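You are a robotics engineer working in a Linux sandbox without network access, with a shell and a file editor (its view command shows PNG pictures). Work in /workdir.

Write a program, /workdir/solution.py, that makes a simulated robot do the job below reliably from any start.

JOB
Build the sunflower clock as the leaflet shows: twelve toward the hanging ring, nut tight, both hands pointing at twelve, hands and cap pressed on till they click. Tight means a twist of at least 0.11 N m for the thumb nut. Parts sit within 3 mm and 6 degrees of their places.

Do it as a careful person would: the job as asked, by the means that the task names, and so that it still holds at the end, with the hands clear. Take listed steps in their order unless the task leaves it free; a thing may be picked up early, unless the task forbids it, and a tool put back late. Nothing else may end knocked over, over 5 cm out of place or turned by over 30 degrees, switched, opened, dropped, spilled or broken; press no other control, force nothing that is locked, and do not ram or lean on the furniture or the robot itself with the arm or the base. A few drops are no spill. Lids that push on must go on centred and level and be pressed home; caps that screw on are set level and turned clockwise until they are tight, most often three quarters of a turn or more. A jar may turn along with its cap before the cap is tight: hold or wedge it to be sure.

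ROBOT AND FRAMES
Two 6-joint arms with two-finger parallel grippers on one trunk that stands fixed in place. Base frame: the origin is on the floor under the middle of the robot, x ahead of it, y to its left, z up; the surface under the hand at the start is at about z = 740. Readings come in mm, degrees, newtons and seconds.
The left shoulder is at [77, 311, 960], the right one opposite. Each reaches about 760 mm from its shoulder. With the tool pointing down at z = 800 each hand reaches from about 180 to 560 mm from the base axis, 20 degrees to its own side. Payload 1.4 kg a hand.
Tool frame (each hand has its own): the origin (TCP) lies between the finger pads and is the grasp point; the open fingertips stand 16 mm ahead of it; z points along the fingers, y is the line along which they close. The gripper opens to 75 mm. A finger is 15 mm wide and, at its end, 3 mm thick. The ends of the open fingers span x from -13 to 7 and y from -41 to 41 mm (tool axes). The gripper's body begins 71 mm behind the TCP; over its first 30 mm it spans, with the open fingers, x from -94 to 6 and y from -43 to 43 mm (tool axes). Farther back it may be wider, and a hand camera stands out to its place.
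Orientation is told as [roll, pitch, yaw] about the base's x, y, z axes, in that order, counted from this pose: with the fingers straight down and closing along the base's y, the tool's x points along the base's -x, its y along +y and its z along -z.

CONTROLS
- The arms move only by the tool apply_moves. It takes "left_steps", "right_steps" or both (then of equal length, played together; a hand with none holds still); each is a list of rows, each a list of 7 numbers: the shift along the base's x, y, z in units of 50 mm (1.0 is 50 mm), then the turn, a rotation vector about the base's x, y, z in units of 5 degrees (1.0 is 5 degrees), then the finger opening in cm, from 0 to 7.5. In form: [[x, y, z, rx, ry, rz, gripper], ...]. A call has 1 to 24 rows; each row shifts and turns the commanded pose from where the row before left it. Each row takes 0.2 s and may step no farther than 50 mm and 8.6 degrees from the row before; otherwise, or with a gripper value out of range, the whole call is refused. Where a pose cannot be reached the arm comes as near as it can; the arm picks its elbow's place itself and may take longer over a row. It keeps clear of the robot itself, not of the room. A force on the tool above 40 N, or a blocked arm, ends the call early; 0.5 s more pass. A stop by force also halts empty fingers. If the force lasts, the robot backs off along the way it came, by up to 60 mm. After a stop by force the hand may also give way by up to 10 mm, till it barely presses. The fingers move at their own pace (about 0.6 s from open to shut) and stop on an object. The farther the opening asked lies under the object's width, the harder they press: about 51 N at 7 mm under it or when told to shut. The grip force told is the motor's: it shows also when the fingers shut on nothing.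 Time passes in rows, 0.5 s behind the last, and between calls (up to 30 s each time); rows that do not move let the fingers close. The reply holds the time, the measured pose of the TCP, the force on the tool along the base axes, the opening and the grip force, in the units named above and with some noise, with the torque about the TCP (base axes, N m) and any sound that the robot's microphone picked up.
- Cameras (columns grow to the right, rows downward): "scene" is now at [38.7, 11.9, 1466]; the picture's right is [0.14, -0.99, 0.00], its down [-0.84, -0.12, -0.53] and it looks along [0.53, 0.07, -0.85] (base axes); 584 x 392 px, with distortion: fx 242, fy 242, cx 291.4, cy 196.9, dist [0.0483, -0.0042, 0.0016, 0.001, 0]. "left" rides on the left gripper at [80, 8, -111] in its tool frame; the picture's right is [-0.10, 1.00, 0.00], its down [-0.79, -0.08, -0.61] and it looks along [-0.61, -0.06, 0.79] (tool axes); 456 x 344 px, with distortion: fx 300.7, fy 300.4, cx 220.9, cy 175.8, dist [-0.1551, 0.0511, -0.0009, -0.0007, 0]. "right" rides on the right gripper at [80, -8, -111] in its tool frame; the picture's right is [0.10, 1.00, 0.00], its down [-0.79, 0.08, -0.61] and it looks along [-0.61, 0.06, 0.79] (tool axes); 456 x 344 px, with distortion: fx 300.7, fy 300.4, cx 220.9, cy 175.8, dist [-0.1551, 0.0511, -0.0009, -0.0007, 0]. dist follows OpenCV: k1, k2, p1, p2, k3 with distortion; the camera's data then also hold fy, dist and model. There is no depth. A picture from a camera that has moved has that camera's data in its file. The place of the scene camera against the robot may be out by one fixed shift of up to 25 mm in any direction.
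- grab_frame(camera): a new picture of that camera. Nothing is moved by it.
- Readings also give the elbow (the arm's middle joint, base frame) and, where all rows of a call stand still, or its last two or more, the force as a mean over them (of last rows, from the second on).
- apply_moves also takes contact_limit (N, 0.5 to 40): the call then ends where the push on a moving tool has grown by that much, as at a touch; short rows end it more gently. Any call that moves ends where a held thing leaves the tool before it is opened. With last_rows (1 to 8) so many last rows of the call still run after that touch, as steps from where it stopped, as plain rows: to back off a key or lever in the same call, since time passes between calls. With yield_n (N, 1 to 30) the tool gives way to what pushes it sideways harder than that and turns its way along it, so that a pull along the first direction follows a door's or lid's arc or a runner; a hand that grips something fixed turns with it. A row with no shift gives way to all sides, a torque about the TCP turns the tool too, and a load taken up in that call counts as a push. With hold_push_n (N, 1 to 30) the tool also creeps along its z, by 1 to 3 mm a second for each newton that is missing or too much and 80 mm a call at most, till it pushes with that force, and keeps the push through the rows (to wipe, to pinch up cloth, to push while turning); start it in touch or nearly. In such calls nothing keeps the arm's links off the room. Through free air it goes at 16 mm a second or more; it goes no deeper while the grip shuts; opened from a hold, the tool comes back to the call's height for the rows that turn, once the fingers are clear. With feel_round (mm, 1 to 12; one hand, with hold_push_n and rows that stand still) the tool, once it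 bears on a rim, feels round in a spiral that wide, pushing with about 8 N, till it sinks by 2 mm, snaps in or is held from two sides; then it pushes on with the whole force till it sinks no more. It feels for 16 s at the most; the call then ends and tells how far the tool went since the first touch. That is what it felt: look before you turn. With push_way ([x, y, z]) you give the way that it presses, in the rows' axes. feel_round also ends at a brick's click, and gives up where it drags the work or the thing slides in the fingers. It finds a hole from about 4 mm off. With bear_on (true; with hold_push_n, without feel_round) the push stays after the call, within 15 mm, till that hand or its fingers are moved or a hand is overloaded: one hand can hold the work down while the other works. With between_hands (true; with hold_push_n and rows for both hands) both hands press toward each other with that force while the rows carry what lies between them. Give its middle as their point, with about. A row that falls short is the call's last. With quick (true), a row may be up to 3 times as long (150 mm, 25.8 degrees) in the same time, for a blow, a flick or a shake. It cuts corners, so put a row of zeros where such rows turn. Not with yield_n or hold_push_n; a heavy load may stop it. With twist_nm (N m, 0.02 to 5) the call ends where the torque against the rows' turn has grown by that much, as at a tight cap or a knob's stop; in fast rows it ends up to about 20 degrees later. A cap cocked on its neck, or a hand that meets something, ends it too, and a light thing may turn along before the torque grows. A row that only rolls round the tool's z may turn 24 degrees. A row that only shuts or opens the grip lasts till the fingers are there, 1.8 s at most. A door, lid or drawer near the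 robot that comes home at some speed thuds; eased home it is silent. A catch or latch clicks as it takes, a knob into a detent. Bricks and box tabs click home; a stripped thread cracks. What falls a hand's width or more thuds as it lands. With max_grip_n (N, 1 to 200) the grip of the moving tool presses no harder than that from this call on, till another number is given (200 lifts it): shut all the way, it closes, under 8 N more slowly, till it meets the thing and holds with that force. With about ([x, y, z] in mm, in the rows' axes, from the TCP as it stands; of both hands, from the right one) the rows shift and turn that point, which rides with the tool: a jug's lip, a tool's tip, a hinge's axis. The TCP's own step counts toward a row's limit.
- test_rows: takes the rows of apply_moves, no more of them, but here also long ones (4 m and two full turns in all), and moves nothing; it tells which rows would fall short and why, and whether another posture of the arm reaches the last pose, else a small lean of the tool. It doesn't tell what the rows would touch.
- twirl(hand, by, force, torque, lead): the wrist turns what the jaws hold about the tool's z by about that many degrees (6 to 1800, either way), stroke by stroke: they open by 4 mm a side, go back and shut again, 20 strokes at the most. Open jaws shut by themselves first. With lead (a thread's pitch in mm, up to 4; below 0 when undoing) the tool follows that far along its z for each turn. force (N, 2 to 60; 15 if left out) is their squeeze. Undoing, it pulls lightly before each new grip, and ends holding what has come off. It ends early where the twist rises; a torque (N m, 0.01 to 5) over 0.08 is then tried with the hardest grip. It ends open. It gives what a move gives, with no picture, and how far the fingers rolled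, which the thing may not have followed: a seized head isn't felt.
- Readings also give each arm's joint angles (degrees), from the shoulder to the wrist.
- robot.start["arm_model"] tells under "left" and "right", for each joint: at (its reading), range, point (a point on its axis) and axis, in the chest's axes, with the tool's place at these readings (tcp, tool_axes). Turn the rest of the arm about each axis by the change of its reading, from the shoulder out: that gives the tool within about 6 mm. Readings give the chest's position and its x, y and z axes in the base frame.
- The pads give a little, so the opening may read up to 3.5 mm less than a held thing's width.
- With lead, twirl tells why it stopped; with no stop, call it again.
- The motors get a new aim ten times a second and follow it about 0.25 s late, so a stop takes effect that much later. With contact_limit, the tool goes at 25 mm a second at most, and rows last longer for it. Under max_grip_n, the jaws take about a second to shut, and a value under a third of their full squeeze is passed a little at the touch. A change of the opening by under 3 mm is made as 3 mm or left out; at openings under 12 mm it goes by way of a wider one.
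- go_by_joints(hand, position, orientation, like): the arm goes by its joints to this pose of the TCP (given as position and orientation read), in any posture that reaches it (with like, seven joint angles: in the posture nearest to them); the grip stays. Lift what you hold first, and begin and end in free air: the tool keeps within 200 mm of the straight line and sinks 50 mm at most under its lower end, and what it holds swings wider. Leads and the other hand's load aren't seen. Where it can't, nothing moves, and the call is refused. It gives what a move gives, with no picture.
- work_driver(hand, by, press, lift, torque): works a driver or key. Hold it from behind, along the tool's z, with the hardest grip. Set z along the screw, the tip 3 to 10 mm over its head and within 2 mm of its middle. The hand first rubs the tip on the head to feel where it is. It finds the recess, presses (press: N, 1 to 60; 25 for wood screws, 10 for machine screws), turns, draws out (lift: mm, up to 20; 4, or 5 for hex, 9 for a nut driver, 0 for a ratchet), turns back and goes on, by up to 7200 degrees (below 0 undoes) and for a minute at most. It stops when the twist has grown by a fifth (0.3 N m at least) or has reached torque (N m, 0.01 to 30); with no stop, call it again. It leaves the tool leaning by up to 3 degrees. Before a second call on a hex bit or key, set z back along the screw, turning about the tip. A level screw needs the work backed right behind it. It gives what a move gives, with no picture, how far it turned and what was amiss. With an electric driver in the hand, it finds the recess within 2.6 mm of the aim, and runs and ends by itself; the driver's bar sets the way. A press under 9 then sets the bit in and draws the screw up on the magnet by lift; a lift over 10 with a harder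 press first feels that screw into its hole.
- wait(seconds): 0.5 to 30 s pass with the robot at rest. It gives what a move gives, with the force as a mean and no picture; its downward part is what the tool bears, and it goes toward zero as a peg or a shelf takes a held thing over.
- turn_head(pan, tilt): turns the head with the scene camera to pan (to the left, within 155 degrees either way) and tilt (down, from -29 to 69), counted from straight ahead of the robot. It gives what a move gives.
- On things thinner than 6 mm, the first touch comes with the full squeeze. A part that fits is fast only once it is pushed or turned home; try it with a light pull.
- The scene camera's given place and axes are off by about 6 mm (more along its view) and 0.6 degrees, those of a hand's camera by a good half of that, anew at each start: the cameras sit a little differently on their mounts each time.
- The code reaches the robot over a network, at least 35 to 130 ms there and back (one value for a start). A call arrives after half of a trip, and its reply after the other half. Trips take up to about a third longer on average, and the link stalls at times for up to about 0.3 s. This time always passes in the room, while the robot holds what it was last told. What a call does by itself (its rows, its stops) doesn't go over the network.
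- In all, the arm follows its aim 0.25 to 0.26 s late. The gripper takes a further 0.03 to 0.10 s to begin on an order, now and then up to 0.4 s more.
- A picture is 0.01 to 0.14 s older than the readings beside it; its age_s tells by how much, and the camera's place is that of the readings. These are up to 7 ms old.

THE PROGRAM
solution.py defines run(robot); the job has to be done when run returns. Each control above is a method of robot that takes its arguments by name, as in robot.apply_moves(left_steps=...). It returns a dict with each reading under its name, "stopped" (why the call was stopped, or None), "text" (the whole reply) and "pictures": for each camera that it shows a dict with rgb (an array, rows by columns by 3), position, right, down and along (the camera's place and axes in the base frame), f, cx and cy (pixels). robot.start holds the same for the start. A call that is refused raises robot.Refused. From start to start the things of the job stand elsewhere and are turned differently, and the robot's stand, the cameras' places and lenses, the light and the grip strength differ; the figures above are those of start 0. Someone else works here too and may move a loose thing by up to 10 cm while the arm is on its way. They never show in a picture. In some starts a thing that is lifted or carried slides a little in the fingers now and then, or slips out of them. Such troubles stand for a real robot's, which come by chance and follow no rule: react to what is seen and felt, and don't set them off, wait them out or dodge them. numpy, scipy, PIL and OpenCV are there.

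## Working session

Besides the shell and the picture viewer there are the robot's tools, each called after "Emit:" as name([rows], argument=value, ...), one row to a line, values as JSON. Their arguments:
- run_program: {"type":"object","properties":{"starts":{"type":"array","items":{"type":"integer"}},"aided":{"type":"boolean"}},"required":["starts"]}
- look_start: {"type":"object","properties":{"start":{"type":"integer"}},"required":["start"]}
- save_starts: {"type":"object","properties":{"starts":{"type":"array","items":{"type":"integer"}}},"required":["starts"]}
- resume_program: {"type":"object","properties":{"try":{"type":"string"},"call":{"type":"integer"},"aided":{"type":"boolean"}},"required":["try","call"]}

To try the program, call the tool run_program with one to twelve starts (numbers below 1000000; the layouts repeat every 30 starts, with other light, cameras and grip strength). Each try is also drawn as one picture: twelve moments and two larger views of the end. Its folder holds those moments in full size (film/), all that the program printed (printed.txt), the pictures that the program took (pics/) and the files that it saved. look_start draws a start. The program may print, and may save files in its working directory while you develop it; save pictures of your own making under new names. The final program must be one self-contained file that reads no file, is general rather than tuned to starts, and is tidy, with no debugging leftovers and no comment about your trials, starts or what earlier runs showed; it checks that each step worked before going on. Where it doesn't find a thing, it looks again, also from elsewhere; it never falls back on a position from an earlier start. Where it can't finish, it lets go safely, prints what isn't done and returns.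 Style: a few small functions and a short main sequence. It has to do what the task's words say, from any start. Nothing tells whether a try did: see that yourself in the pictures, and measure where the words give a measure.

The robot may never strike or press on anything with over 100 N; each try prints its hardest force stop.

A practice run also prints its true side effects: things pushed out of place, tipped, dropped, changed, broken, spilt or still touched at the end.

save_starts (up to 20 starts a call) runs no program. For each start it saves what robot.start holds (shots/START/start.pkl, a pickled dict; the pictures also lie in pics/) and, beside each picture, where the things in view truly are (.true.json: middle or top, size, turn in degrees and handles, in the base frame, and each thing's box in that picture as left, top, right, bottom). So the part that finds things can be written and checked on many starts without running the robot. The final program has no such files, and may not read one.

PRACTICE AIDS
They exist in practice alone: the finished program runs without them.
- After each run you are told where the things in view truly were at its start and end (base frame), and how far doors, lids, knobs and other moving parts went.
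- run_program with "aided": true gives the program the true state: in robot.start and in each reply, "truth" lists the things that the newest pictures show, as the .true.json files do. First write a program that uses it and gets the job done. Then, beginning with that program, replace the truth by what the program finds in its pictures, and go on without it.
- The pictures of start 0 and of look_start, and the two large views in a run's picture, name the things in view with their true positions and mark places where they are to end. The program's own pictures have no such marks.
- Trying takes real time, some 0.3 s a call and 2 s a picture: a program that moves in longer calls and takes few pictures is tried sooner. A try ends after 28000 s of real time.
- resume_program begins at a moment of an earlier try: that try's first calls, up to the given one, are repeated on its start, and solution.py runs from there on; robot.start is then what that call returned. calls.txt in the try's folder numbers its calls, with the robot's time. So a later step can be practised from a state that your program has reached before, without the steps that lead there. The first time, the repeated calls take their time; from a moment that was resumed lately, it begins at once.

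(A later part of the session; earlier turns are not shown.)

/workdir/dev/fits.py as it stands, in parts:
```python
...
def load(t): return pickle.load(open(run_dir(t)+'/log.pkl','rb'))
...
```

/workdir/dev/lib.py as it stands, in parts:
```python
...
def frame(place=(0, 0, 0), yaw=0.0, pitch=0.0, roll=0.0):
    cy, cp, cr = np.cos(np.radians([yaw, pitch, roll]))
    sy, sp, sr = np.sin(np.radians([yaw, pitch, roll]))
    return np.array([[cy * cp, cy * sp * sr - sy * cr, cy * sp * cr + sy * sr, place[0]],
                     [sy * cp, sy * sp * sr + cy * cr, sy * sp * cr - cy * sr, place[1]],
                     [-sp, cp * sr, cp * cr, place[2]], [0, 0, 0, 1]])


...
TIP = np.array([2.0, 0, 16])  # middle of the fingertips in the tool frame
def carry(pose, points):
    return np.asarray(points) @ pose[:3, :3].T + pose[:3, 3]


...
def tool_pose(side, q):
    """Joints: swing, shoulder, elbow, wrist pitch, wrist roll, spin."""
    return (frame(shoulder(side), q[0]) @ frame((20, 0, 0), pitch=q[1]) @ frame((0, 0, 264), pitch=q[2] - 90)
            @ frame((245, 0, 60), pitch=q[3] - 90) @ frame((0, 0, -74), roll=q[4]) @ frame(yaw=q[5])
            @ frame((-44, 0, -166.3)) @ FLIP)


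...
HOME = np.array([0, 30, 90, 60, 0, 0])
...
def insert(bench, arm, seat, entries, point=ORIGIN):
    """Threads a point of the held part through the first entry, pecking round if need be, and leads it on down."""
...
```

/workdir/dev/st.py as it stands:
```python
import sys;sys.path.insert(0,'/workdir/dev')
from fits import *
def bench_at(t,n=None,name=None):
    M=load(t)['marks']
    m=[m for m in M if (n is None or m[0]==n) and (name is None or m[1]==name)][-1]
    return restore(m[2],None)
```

```bash
cd /workdir/dev; python3 - <<'E'
import sys;sys.path.insert(0,'.')
from st import *
import numpy as np
np.set_printoptions(precision=1,suppress=True,linewidth=200)
L=pickle.load(open('/workdir/runs/046_start156/log.pkl','rb'))['log']
for n,name,kw,r,st in L[561:581]:
    if 'left_joint angles' not in r:
        print(n,name,[t for t in r['truth'] if 'petal' in t['name']][:1]); continue
    a=r['left_joint angles']; s=1
    q=np.array([-s * a[0], a[1], a[3], a[4], s * (a[5] - 90), s * a[6]])
    aim,err=st[0]
    P=tool_pose('left',q+err[:6]); P=frame(err[6:]+(tool_pose('left',HOME)-tool_pose('left',HOME+err[:6]))[:3,3])@P
    print(n,name,round(r['t'],1),'tip',carry(P,TIP),'w',r['left_width'],r['left_finger_force'],'F',r['left_wrist_force'],'q',q, [l for l in r['text'].split('\n') if 'sound' in l or 'micro' in l or 'left the' in l])
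    if r.get('truth'): print('     ',[[v for k,v in t.items() if k in('center','middle','top','turn_deg','position','yaw')] for t in r['truth'] if 'petal' in t['name']][:2])
print(L[562][3]['truth'][0])
E
```

```text
562 apply_moves 632.6 tip [692.6 301.9 775.5] w 59.4 0.1 F [-2.1, 0.5, 2.3] q [-2.3 68.3 47.6 26.3 13.4 21.1] []
      [[-23.0], [23.0]]
563 grab_frame [{'name': 'wooden petal', 'centre': [523.0, 17.0, 778.0], 'size': [100.0, 45.0, 10.0], 'yaw': -23.0, 'tilt': 0, 'foot_top_z': [773.0, 783.0]}]
564 apply_moves 633.8 tip [693.2 299.6 757.6] w 59.4 0.1 F [-6.0, 0.7, 1.8] q [-2.3 70.3 47.6 24.5 12.6 20.9] []
      [[-23.0], [23.0]]
565 apply_moves 634.8 tip [693.2 298.  757.4] w 59.4 0.1 F [-5.4, 0.3, 0.7] q [-2.3 70.3 47.6 24.5 12.1 20.9] []
      [[-23.0], [23.0]]
566 apply_moves 635.8 tip [692.9 298.8 757.2] w 59.4 0.1 F [0.4, 0.3, 1.4] q [-2.2 70.3 47.6 24.6 12.  20.9] []
      [[-23.0], [23.0]]
567 apply_moves 636.8 tip [692.9 298.8 757.2] w 59.4 0.1 F [0.5, 0.2, 1.2] q [-2.2 70.3 47.6 24.6 12.  20.9] []
      [[-23.0], [23.0]]
568 apply_moves 637.8 tip [692.5 298.5 756. ] w 59.4 0.1 F [0.0, -0.1, 0.8] q [-2.2 70.4 47.6 24.6 11.9 20.9] []
      [[-23.0], [23.0]]
569 apply_moves 638.8 tip [691.5 298.5 752. ] w 59.4 0.0 F [-8.4, 0.5, 1.7] q [-2.2 70.8 47.6 24.5 11.9 20.9] []
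      [[-23.0], [23.0]]
570 apply_moves 639.8 tip [692.  297.7 750.5] w 59.4 0.2 F [-11.8, 0.8, 3.5] q [-2.3 71.  47.6 24.2 12.  20.9] []
      [[-23.0], [23.0]]
571 apply_moves 640.8 tip [693.3 297.7 750.7] w 59.4 0.2 F [-9.2, -0.1, 3.4] q [-2.3 71.1 47.5 23.9 12.  20.8] []
      [[-23.0], [23.0]]
572 apply_moves 641.8 tip [695.7 297.6 750.5] w 59.4 0.1 F [-13.4, 0.8, 7.1] q [-2.3 71.4 47.2 23.4 12.  20.8] []
      [[-23.0], [23.0]]
573 apply_moves 643.3 tip [698.3 300.3 750.4] w 0.0 38.9 F [-3.6, 0.0, 3.8] q [-2.2 71.6 47.2 22.5 12.4 20.3] []
      [[-23.0], [23.0]]
574 apply_moves 644.5 tip [700.  297.5 750.2] w 14.1 0.3 F [-4.5, 1.0, 5.1] q [-2.3 71.7 47.2 22.  11.9 20.3] []
      [[-23.0], [23.0]]
575 apply_moves 646.5 tip [699.  297.9 792.7] w 14.1 0.0 F [-1.8, 0.5, -3.9] q [-2.3 67.8 45.1 28.1 12.  20.3] []
      [[-23.0], [23.0]]
576 apply_moves 647.7 tip [699.1 297.9 793.1] w 14.1 0.1 F [-0.9, 0.9, -3.3] q [-2.3 67.8 45.  28.2 12.  20.3] []
      [[-23.0], [23.0]]
577 apply_moves 648.9 tip [699.4 297.9 794.2] w 14.1 0.1 F [-1.8, -0.2, -3.4] q [-2.3 67.7 45.  28.2 12.  20.3] []
      [[-23.0], [23.0]]
578 apply_moves 651.7 tip [680.5 294.  809.4] w 74.8 0.0 F [2.0, 0.8, 2.1] q [-3.2 62.  52.  28.6 13.9 21.3] []
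      [[-23.0], [23.0]]
579 go_by_joints 652.5 tip [683.6 293.9 811.1] w 74.8 0.0 F [2.6, -0.7, 2.3] q [-3.2 62.  52.  27.8 13.9 21.3] []
      [[-23.0], [23.0]]
580 grab_frame [{'name': 'wooden petal', 'centre': [523.0, 17.0, 778.0], 'size': [100.0, 45.0, 10.0], 'yaw': -23.0, 'tilt': 0, 'foot_top_z': [773.0, 783.0]}]
581 apply_moves 656.1 tip [683.6 293.9 810.7] w 74.8 0.1 F [1.8, 0.5, 1.6] q [-3.2 62.  52.1 27.7 13.9 21.3] []
      [[-23.0], [23.0]]
{'name': 'clock back', 'centre': [456.0, 50.0, 794.0], 'size': [250.0, 274.0, 90.0], 'yaw': -90.0, 'tilt': 0, 'foot_top_z': [749.0, 839.0]}
```

```bash
cd /workdir; python3 - <<'E'
import json,glob
for s in range(30):
    f=f'shots/{s}/pics/000_scene.true.json'
    try: T=json.load(open(f))
    except Exception as e:
        print(glob.glob(f'shots/{s}/*')); break
    T=T if isinstance(T,list) else T.get('things',T)
    import numpy as np
    far=[(t['name'][:12],t['centre'][:2],t['yaw'],round(min(np.hypot(t['centre'][0]-60,t['centre'][1]-300*k) for k in (1,-1)))) for t in T if t['name'] in ('wooden petal','seed face','hour hand','minute hand','end cap','thumb nut')]
    print(s,[f for f in far if f[3]>590])
E
grep -n "petal\[" runs/046_start156/say.txt | head -12 | cut -c1-400; grep -l . runs/*start{6,36,66,96,126}/printed.txt
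```

```text
0 [('wooden petal', [688.0, 460.0], -3.0, 648)]
1 [('wooden petal', [660.0, 329.0], 90.0, 601), ('wooden petal', [679.0, 492.0], 7.0, 648), ('seed face', [630.0, -135.0], -90.0, 593)]
2 [('wooden petal', [733.0, 397.0], -93.0, 680), ('wooden petal', [658.0, 455.0], 89.0, 618), ('seed face', [689.0, -211.0], -176.0, 635)]
3 [('wooden petal', [687.0, 330.0], 99.0, 628), ('wooden petal', [678.0, 507.0], 39.0, 652)]
4 [('wooden petal', [660.0, 329.0], 90.0, 601), ('wooden petal', [728.0, 454.0], 95.0, 686)]
5 [('wooden petal', [660.0, 329.0], 90.0, 601), ('wooden petal', [668.0, 482.0], -120.0, 635), ('seed face', [630.0, -135.0], -90.0, 593)]
6 [('wooden petal', [712.0, 305.0], -162.0, 652), ('wooden petal', [674.0, 436.0], -61.0, 629)]
7 [('wooden petal', [667.0, 342.0], 64.0, 608), ('wooden petal', [705.0, 488.0], -114.0, 672), ('seed face', [630.0, -135.0], -90.0, 593)]
8 [('wooden petal', [713.0, 365.0], -13.0, 656), ('wooden petal', [691.0, 475.0], -9.0, 655), ('seed face', [630.0, -135.0], -90.0, 593)]
9 [('wooden petal', [660.0, 329.0], 90.0, 601), ('wooden petal', [694.0, 476.0], 153.0, 658), ('seed face', [630.0, -135.0], -90.0, 593)]
10 [('wooden petal', [660.0, 329.0], 90.0, 601), ('wooden petal', [671.0, 465.0], 152.0, 633)]
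11 [('wooden petal', [652.0, 275.0], 90.0, 593), ('wooden petal', [689.0, 400.0], 81.0, 637)]
12 [('wooden petal', [680.0, 368.0], -3.0, 624), ('wooden petal', [622.0, 514.0], -26.0, 601), ('wooden petal', [728.0, 507.0], 103.0, 699), ('seed face', [630.0, -135.0], -90.0, 593)]
13 [('wooden petal', [699.0, 391.0], 8.0, 645), ('wooden petal', [657.0, 528.0], -43.0, 639)]
14 [('wooden petal', [711.0, 429.0], 0.0, 664), ('wooden petal', [624.0, 568.0], 87.0, 624), ('wooden petal', [715.0, 545.0], 141.0, 699), ('seed face', [621.0, -73.0], -90.0, 605)]
15 [('wooden petal', [660.0, 329.0], 90.0, 601), ('wooden petal', [684.0, 473.0], 75.0, 648)]
16 [('wooden petal', [660.0, 229.0], 90.0, 604), ('wooden petal', [731.0, 286.0], 94.0, 671)]
17 [('wooden petal', [660.0, 329.0], 90.0, 601), ('wooden petal', [707.0, 488.0], -57.0, 674)]
18 [('wooden petal', [654.0, 333.0], 90.0, 595), ('wooden petal', [675.0, 510.0], 163.0, 650), ('seed face', [626.0, -131.0], -90.0, 591)]
19 [('wooden petal', [727.0, 468.0], -75.0, 688), ('wooden petal', [639.0, 475.0], -93.0, 605), ('wooden petal', [669.0, 331.0], 133.0, 610)]
20 [('wooden petal', [735.0, 467.0], 97.0, 695), ('wooden petal', [660.0, 454.0], 90.0, 619), ('seed face', [630.0, -135.0], -90.0, 593)]
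21 [('wooden petal', [660.0, 329.0], 90.0, 601), ('wooden petal', [674.0, 521.0], 114.0, 653), ('seed face', [630.0, -116.0], 0.0, 599)]
22 [('wooden petal', [669.0, 382.0], 152.0, 614), ('wooden petal', [683.0, 494.0], -26.0, 653)]
23 [('wooden petal', [698.0, 374.0], -10.0, 642), ('wooden petal', [710.0, 516.0], 89.0, 685), ('seed face', [630.0, -135.0], -90.0, 593)]
24 [('wooden petal', [710.0, 360.0], 179.0, 653), ('wooden petal', [678.0, 436.0], -15.0, 633), ('seed face', [630.0, -135.0], -90.0, 593)]
25 [('wooden petal', [711.0, 393.0], -98.0, 658), ('wooden petal', [671.0, 517.0], -78.0, 648), ('seed face', [630.0, -135.0], -90.0, 593)]
26 [('wooden petal', [701.0, 481.0], -51.0, 666)]
27 [('wooden petal', [660.0, 329.0], 90.0, 601), ('wooden petal', [680.0, 491.0], 139.0, 649), ('seed face', [630.0, -135.0], -90.0, 593)]
28 [('wooden petal', [659.0, 499.0], -57.0, 631)]
29 [('wooden petal', [660.0, 329.0], 90.0, 601), ('wooden petal', [728.0, 498.0], 158.0, 697)]
23:[37 49s] survey missing [] tray [554.9   7.8 749.   -0. ] clock [554.2   7.9 773.4   0.4] face[ 630.4 -231.7  749.4    0.7] petal[ 363.5  230.5  744.4 -102.4] petal[ 711.9  311.2  747.3 -161.1] petal[ 355.1 -155.   745.7  -32.7] petal[ 586.1  334.5  749.4 -171. ] petal[ 427.6  399.7  745.5 -178.6] petal[ 510.9 -218.   748.   -88.9] petal[674.  442.5 743.6 -58.1] petal[583.1 232.9 749.   90.6] h
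55:[74 109s] fetch  petal[ 355.1 -155.   745.7  -32.7] [475.6 -31.6 774.  -67. ]
56:[79 120s]   located petal[ 351.8 -154.2  745.5  -33. ] tilt 5.36 true [354.0, -154.0, 750.0] -34.0 tilt 7
58:[79 120s] lift  petal[ 351.8 -154.2  745.5  -33. ] R [ 362.3 -162.   762.5  147.8]
64:[85 129s] fetch  petal[ 351.8 -154.2  745.5  -33. ] [475.6 -31.6 774.  -67. ]
65:[88 133s]   located petal[331.1 -98.5 738.1 -41.1] tilt 1.79 true [333.0, -98.0, 745.0] -41.0 tilt 0
66:[91 137s]   located petal[330.8 -96.5 738.7 -40.6] tilt 0.33 true [333.0, -98.0, 745.0] -41.0 tilt 0
68:[91 137s] lift  petal[331.1 -98.5 738.1 -41.1] R [ 336.9 -102.9  754.9  139.2]
69:[93 139s]   sight petal[331.8 -99.9 739.  -40.7] 0.98
100:[127 168s] fetch  petal[ 510.9 -218.   748.   -88.9] [ 409.8  -27.8  774.5 -111.8]
101:[131 176s]   located petal[ 511.5 -221.8  748.3  -89.3] tilt 0.1 true [510.0, -219.0, 754.0] -90.0 tilt 0
103:[131 176s] lift  petal[ 511.5 -221.8  748.3  -89.3] R [ 511.6 -230.6  765.1  -89.3]
runs/032_start6/printed.txt
runs/035_start6/printed.txt
runs/040_start126/printed.txtgrep: runs/*start36/printed.txt: No such file or directory
grep: runs/*start66/printed.txt: No such file or directory
grep: runs/*start96/printed.txt: No such file or directory
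```

```bash
cd /workdir; sed -n 55,72p runs/046_start156/say.txt | cut -c1-200; for r in 032_start6 035_start6 040_start126; do echo $r; grep -A22 "lift  petal\[ 7[01]" runs/$r/say.txt | cut -c1-170 | head -24; done
```

```text
[74 109s] fetch  petal[ 355.1 -155.   745.7  -32.7] [475.6 -31.6 774.  -67. ]
[79 120s]   located petal[ 351.8 -154.2  745.5  -33. ] tilt 5.36 true [354.0, -154.0, 750.0] -34.0 tilt 7
[79 120s]   -> set R tool[ 362.3 -162.   762.5  -32.2] lean 12 to[475.6 -31.6 774.  -67. ]
[79 120s] lift  petal[ 351.8 -154.2  745.5  -33. ] R [ 362.3 -162.   762.5  147.8]
[81 123s]   MISSED in sight the petal is not where it was
[81 123s] free_hand  L
[83 126s] free_hand  R
[85 129s] set_petal 
[85 129s] centre_clock 
[85 129s] fetch  petal[ 351.8 -154.2  745.5  -33. ] [475.6 -31.6 774.  -67. ]
[88 133s]   located petal[331.1 -98.5 738.1 -41.1] tilt 1.79 true [333.0, -98.0, 745.0] -41.0 tilt 0
[91 137s]   located petal[330.8 -96.5 738.7 -40.6] tilt 0.33 true [333.0, -98.0, 745.0] -41.0 tilt 0
[91 137s]   -> set R tool[ 336.9 -102.9  754.9  -40.8] lean 10 to[475.6 -31.6 774.  -67. ]
[91 137s] lift  petal[331.1 -98.5 738.1 -41.1] R [ 336.9 -102.9  754.9  139.2]
[93 139s]   sight petal[331.8 -99.9 739.  -40.7] 0.98
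[94 140s]      edge [ -0.63  -2.22 -13.44] 0.0 z -28.27 sh 0.98 lag [-0.1  1.  -0.1 -0.5 -0.8  0.5] F [-1.8 -1.3  1.6]
[95 141s]      edge [0.87 0.01 0.  ] 0.0 z -28.37 sh 0.98 lag [ 0.   1.   0.  -0.8 -0.9  0.5] F [-2.2 -1.4  2. ]
[96 142s]      edge [ 0  0 -5] 0.0 z -31.76 sh 0.98 lag [ 0.1  1.3 -0.  -0.8 -0.9  0.5] F [-2.2 -1.1  4.3]
032_start6
035_start6
040_start126
[548 651s] lift  petal[ 712.6  308.   749.2 -161.2] L [ 685.5  298.5  765.5 -161.8]
[550 653s]   sight petal[ 711.7  308.1  748.7 -161.1] 1.0
[551 654s]      edge [ -3.72   1.98 -18.23] 0.0 z -15.9 sh 1.0 lag [ 0.   1.8 -0.4 -1.   1.1 -0.7] F [-6.8  0.1  1.3]
[552 655s]      edge [0.79 1.5  0.  ] 0.0 z -17.17 sh 1.0 lag [-0.   1.7  0.  -1.2  1.2 -0.7] F [-6.7  0.1  2. ]
[553 656s]      edge [1.25 0.19 0.  ] 0.0 z -18.92 sh 1.0 lag [ 0.1  1.4  0.  -1.1  1.1 -0.6] F [-1.7 -0.7  1.9]
[554 657s]      edge [ 0  0 -5] 0.0 z -18.33 sh 1.0 lag [ 0.   1.9 -0.  -0.6  1.  -0.6] F [-3.5  0.   2.6]
[555 658s]      edge [ 0  0 -5] 0.0 z -20.42 sh 1.0 lag [ 0.   2.2 -0.  -1.   1.  -0.6] F [-5.1  0.6  3.1]
[556 659s]      edge [ 0  0 -5] 0.0 z -21.17 sh 1.0 lag [-0.1  2.5  0.1 -0.9  1.  -0.6] F [-9.6 -0.2  5.1]
[557 661s]   picked at [13.2  3.3  3.5] w 43.3 F [-3.3  1.1  3.8]
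[558 661s]   hold [-5.7 -0.2 26.9] d [ 0.3  3.5 -0.4  0.2  0.   0.8] share 0.98 at [ 712.8  305.1  748.5 -160.1] tilt 0.33 true [714.0, 303.0, 754.0] -160.0 tilt 0
[559 662s] set_down L [550. 276. 749. 180.]
[560 668s]    >> apply_moves stopped in row 22 (left hand): the held thing left the tool; the commanded pose is now the measured one
[560 668s]   MISSED in set_down the left arm was stopped (stopped in row 22 (left hand): the held thing left the tool; the commanded pose is now the measured one)
[560 668s] free_hand  L
[561 672s] set_down L [ 711.7  308.1  748.7 -161.1]
[568 685s] free_hand  R
[570 688s] set_petal 
[570 688s] centre_clock 
[570 688s] fetch  petal[ 713.3  307.6  748.9 -161.1] [ 369.7   12.3  774.3 -156. ]
[573 691s]   MISSED in locate the petal is not where it was
[573 691s] free_hand  L
[575 695s] free_hand  R
[577 697s] gather 
```

```bash
cd /workdir; grep -c "was not caught" runs/0{3[5-9],4[0-6]}_*/say.txt | grep -v ":0"; grep -c "was not caught" runs/041_*/printed.txt | grep -v ":0"; echo; grep -h "\-> move\|-> set" runs/0{3[5-9],4[0-6]}_*/say.txt | grep -o "lean [0-9]*" | sort | uniq -c; cat dev/build.py
```

```text
runs/038_start72/say.txt:6
runs/040_start129/say.txt:1
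runs/046_start156/say.txt:1

      1 lean 1
    972 lean 10
     41 lean 11
     14 lean 12
      9 lean 13
      6 lean 14
     15 lean 15
    223 lean 16
     16 lean 17
      2 lean 18
      3 lean 19
      1 lean 2
      8 lean 20
      6 lean 21
     43 lean 22
     17 lean 23
    107 lean 24
      6 lean 25
      1 lean 26
      2 lean 27
     18 lean 28
     28 lean 3
      1 lean 31
      4 lean 32
     53 lean 33
      5 lean 34
      2 lean 35
      8 lean 37
      2 lean 38
      3 lean 4
     31 lean 40
      4 lean 41
      3 lean 6
      2 lean 7
      8 lean 8
     20 lean 9
"""build.py lib|dev|final|<name> [try call]   (resume from the last mark at that call)"""
import sys,glob,pickle,base64,zlib
mode=sys.argv[1]
src=''.join(open(f).read() for f in sorted(glob.glob('/workdir/src/*.py')))
shim=open('/workdir/dev/shim.py').read()
open('/workdir/dev/lib.py','w').write(src+shim)
if mode=='lib': sys.exit()
if mode!='final':
    src+='\n'+shim
    if mode!='dev': src+='\n'+open(f'/workdir/dev/{mode}.py').read()
    src+='\n'+open('/workdir/dev/traces.py').read()
    if len(sys.argv)>2:
        d=(glob.glob(f'/workdir/runs/{sys.argv[2]}') or glob.glob(f'/workdir/runs/{sys.argv[2]}*'))[0]
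        marks=[m for m in pickle.load(open(d+'/log.pkl','rb'))['marks'] if m[0]==int(sys.argv[3])]
        print('resume',d,[m[1] for m in marks])
        src+=f"\nRESUME = zlib.decompress(base64.b64decode({base64.b64encode(zlib.compress(marks[-1][2]))!r}))\n"
open('/workdir/solution.py','w').write(src)
compile(src,'solution.py','exec')
```

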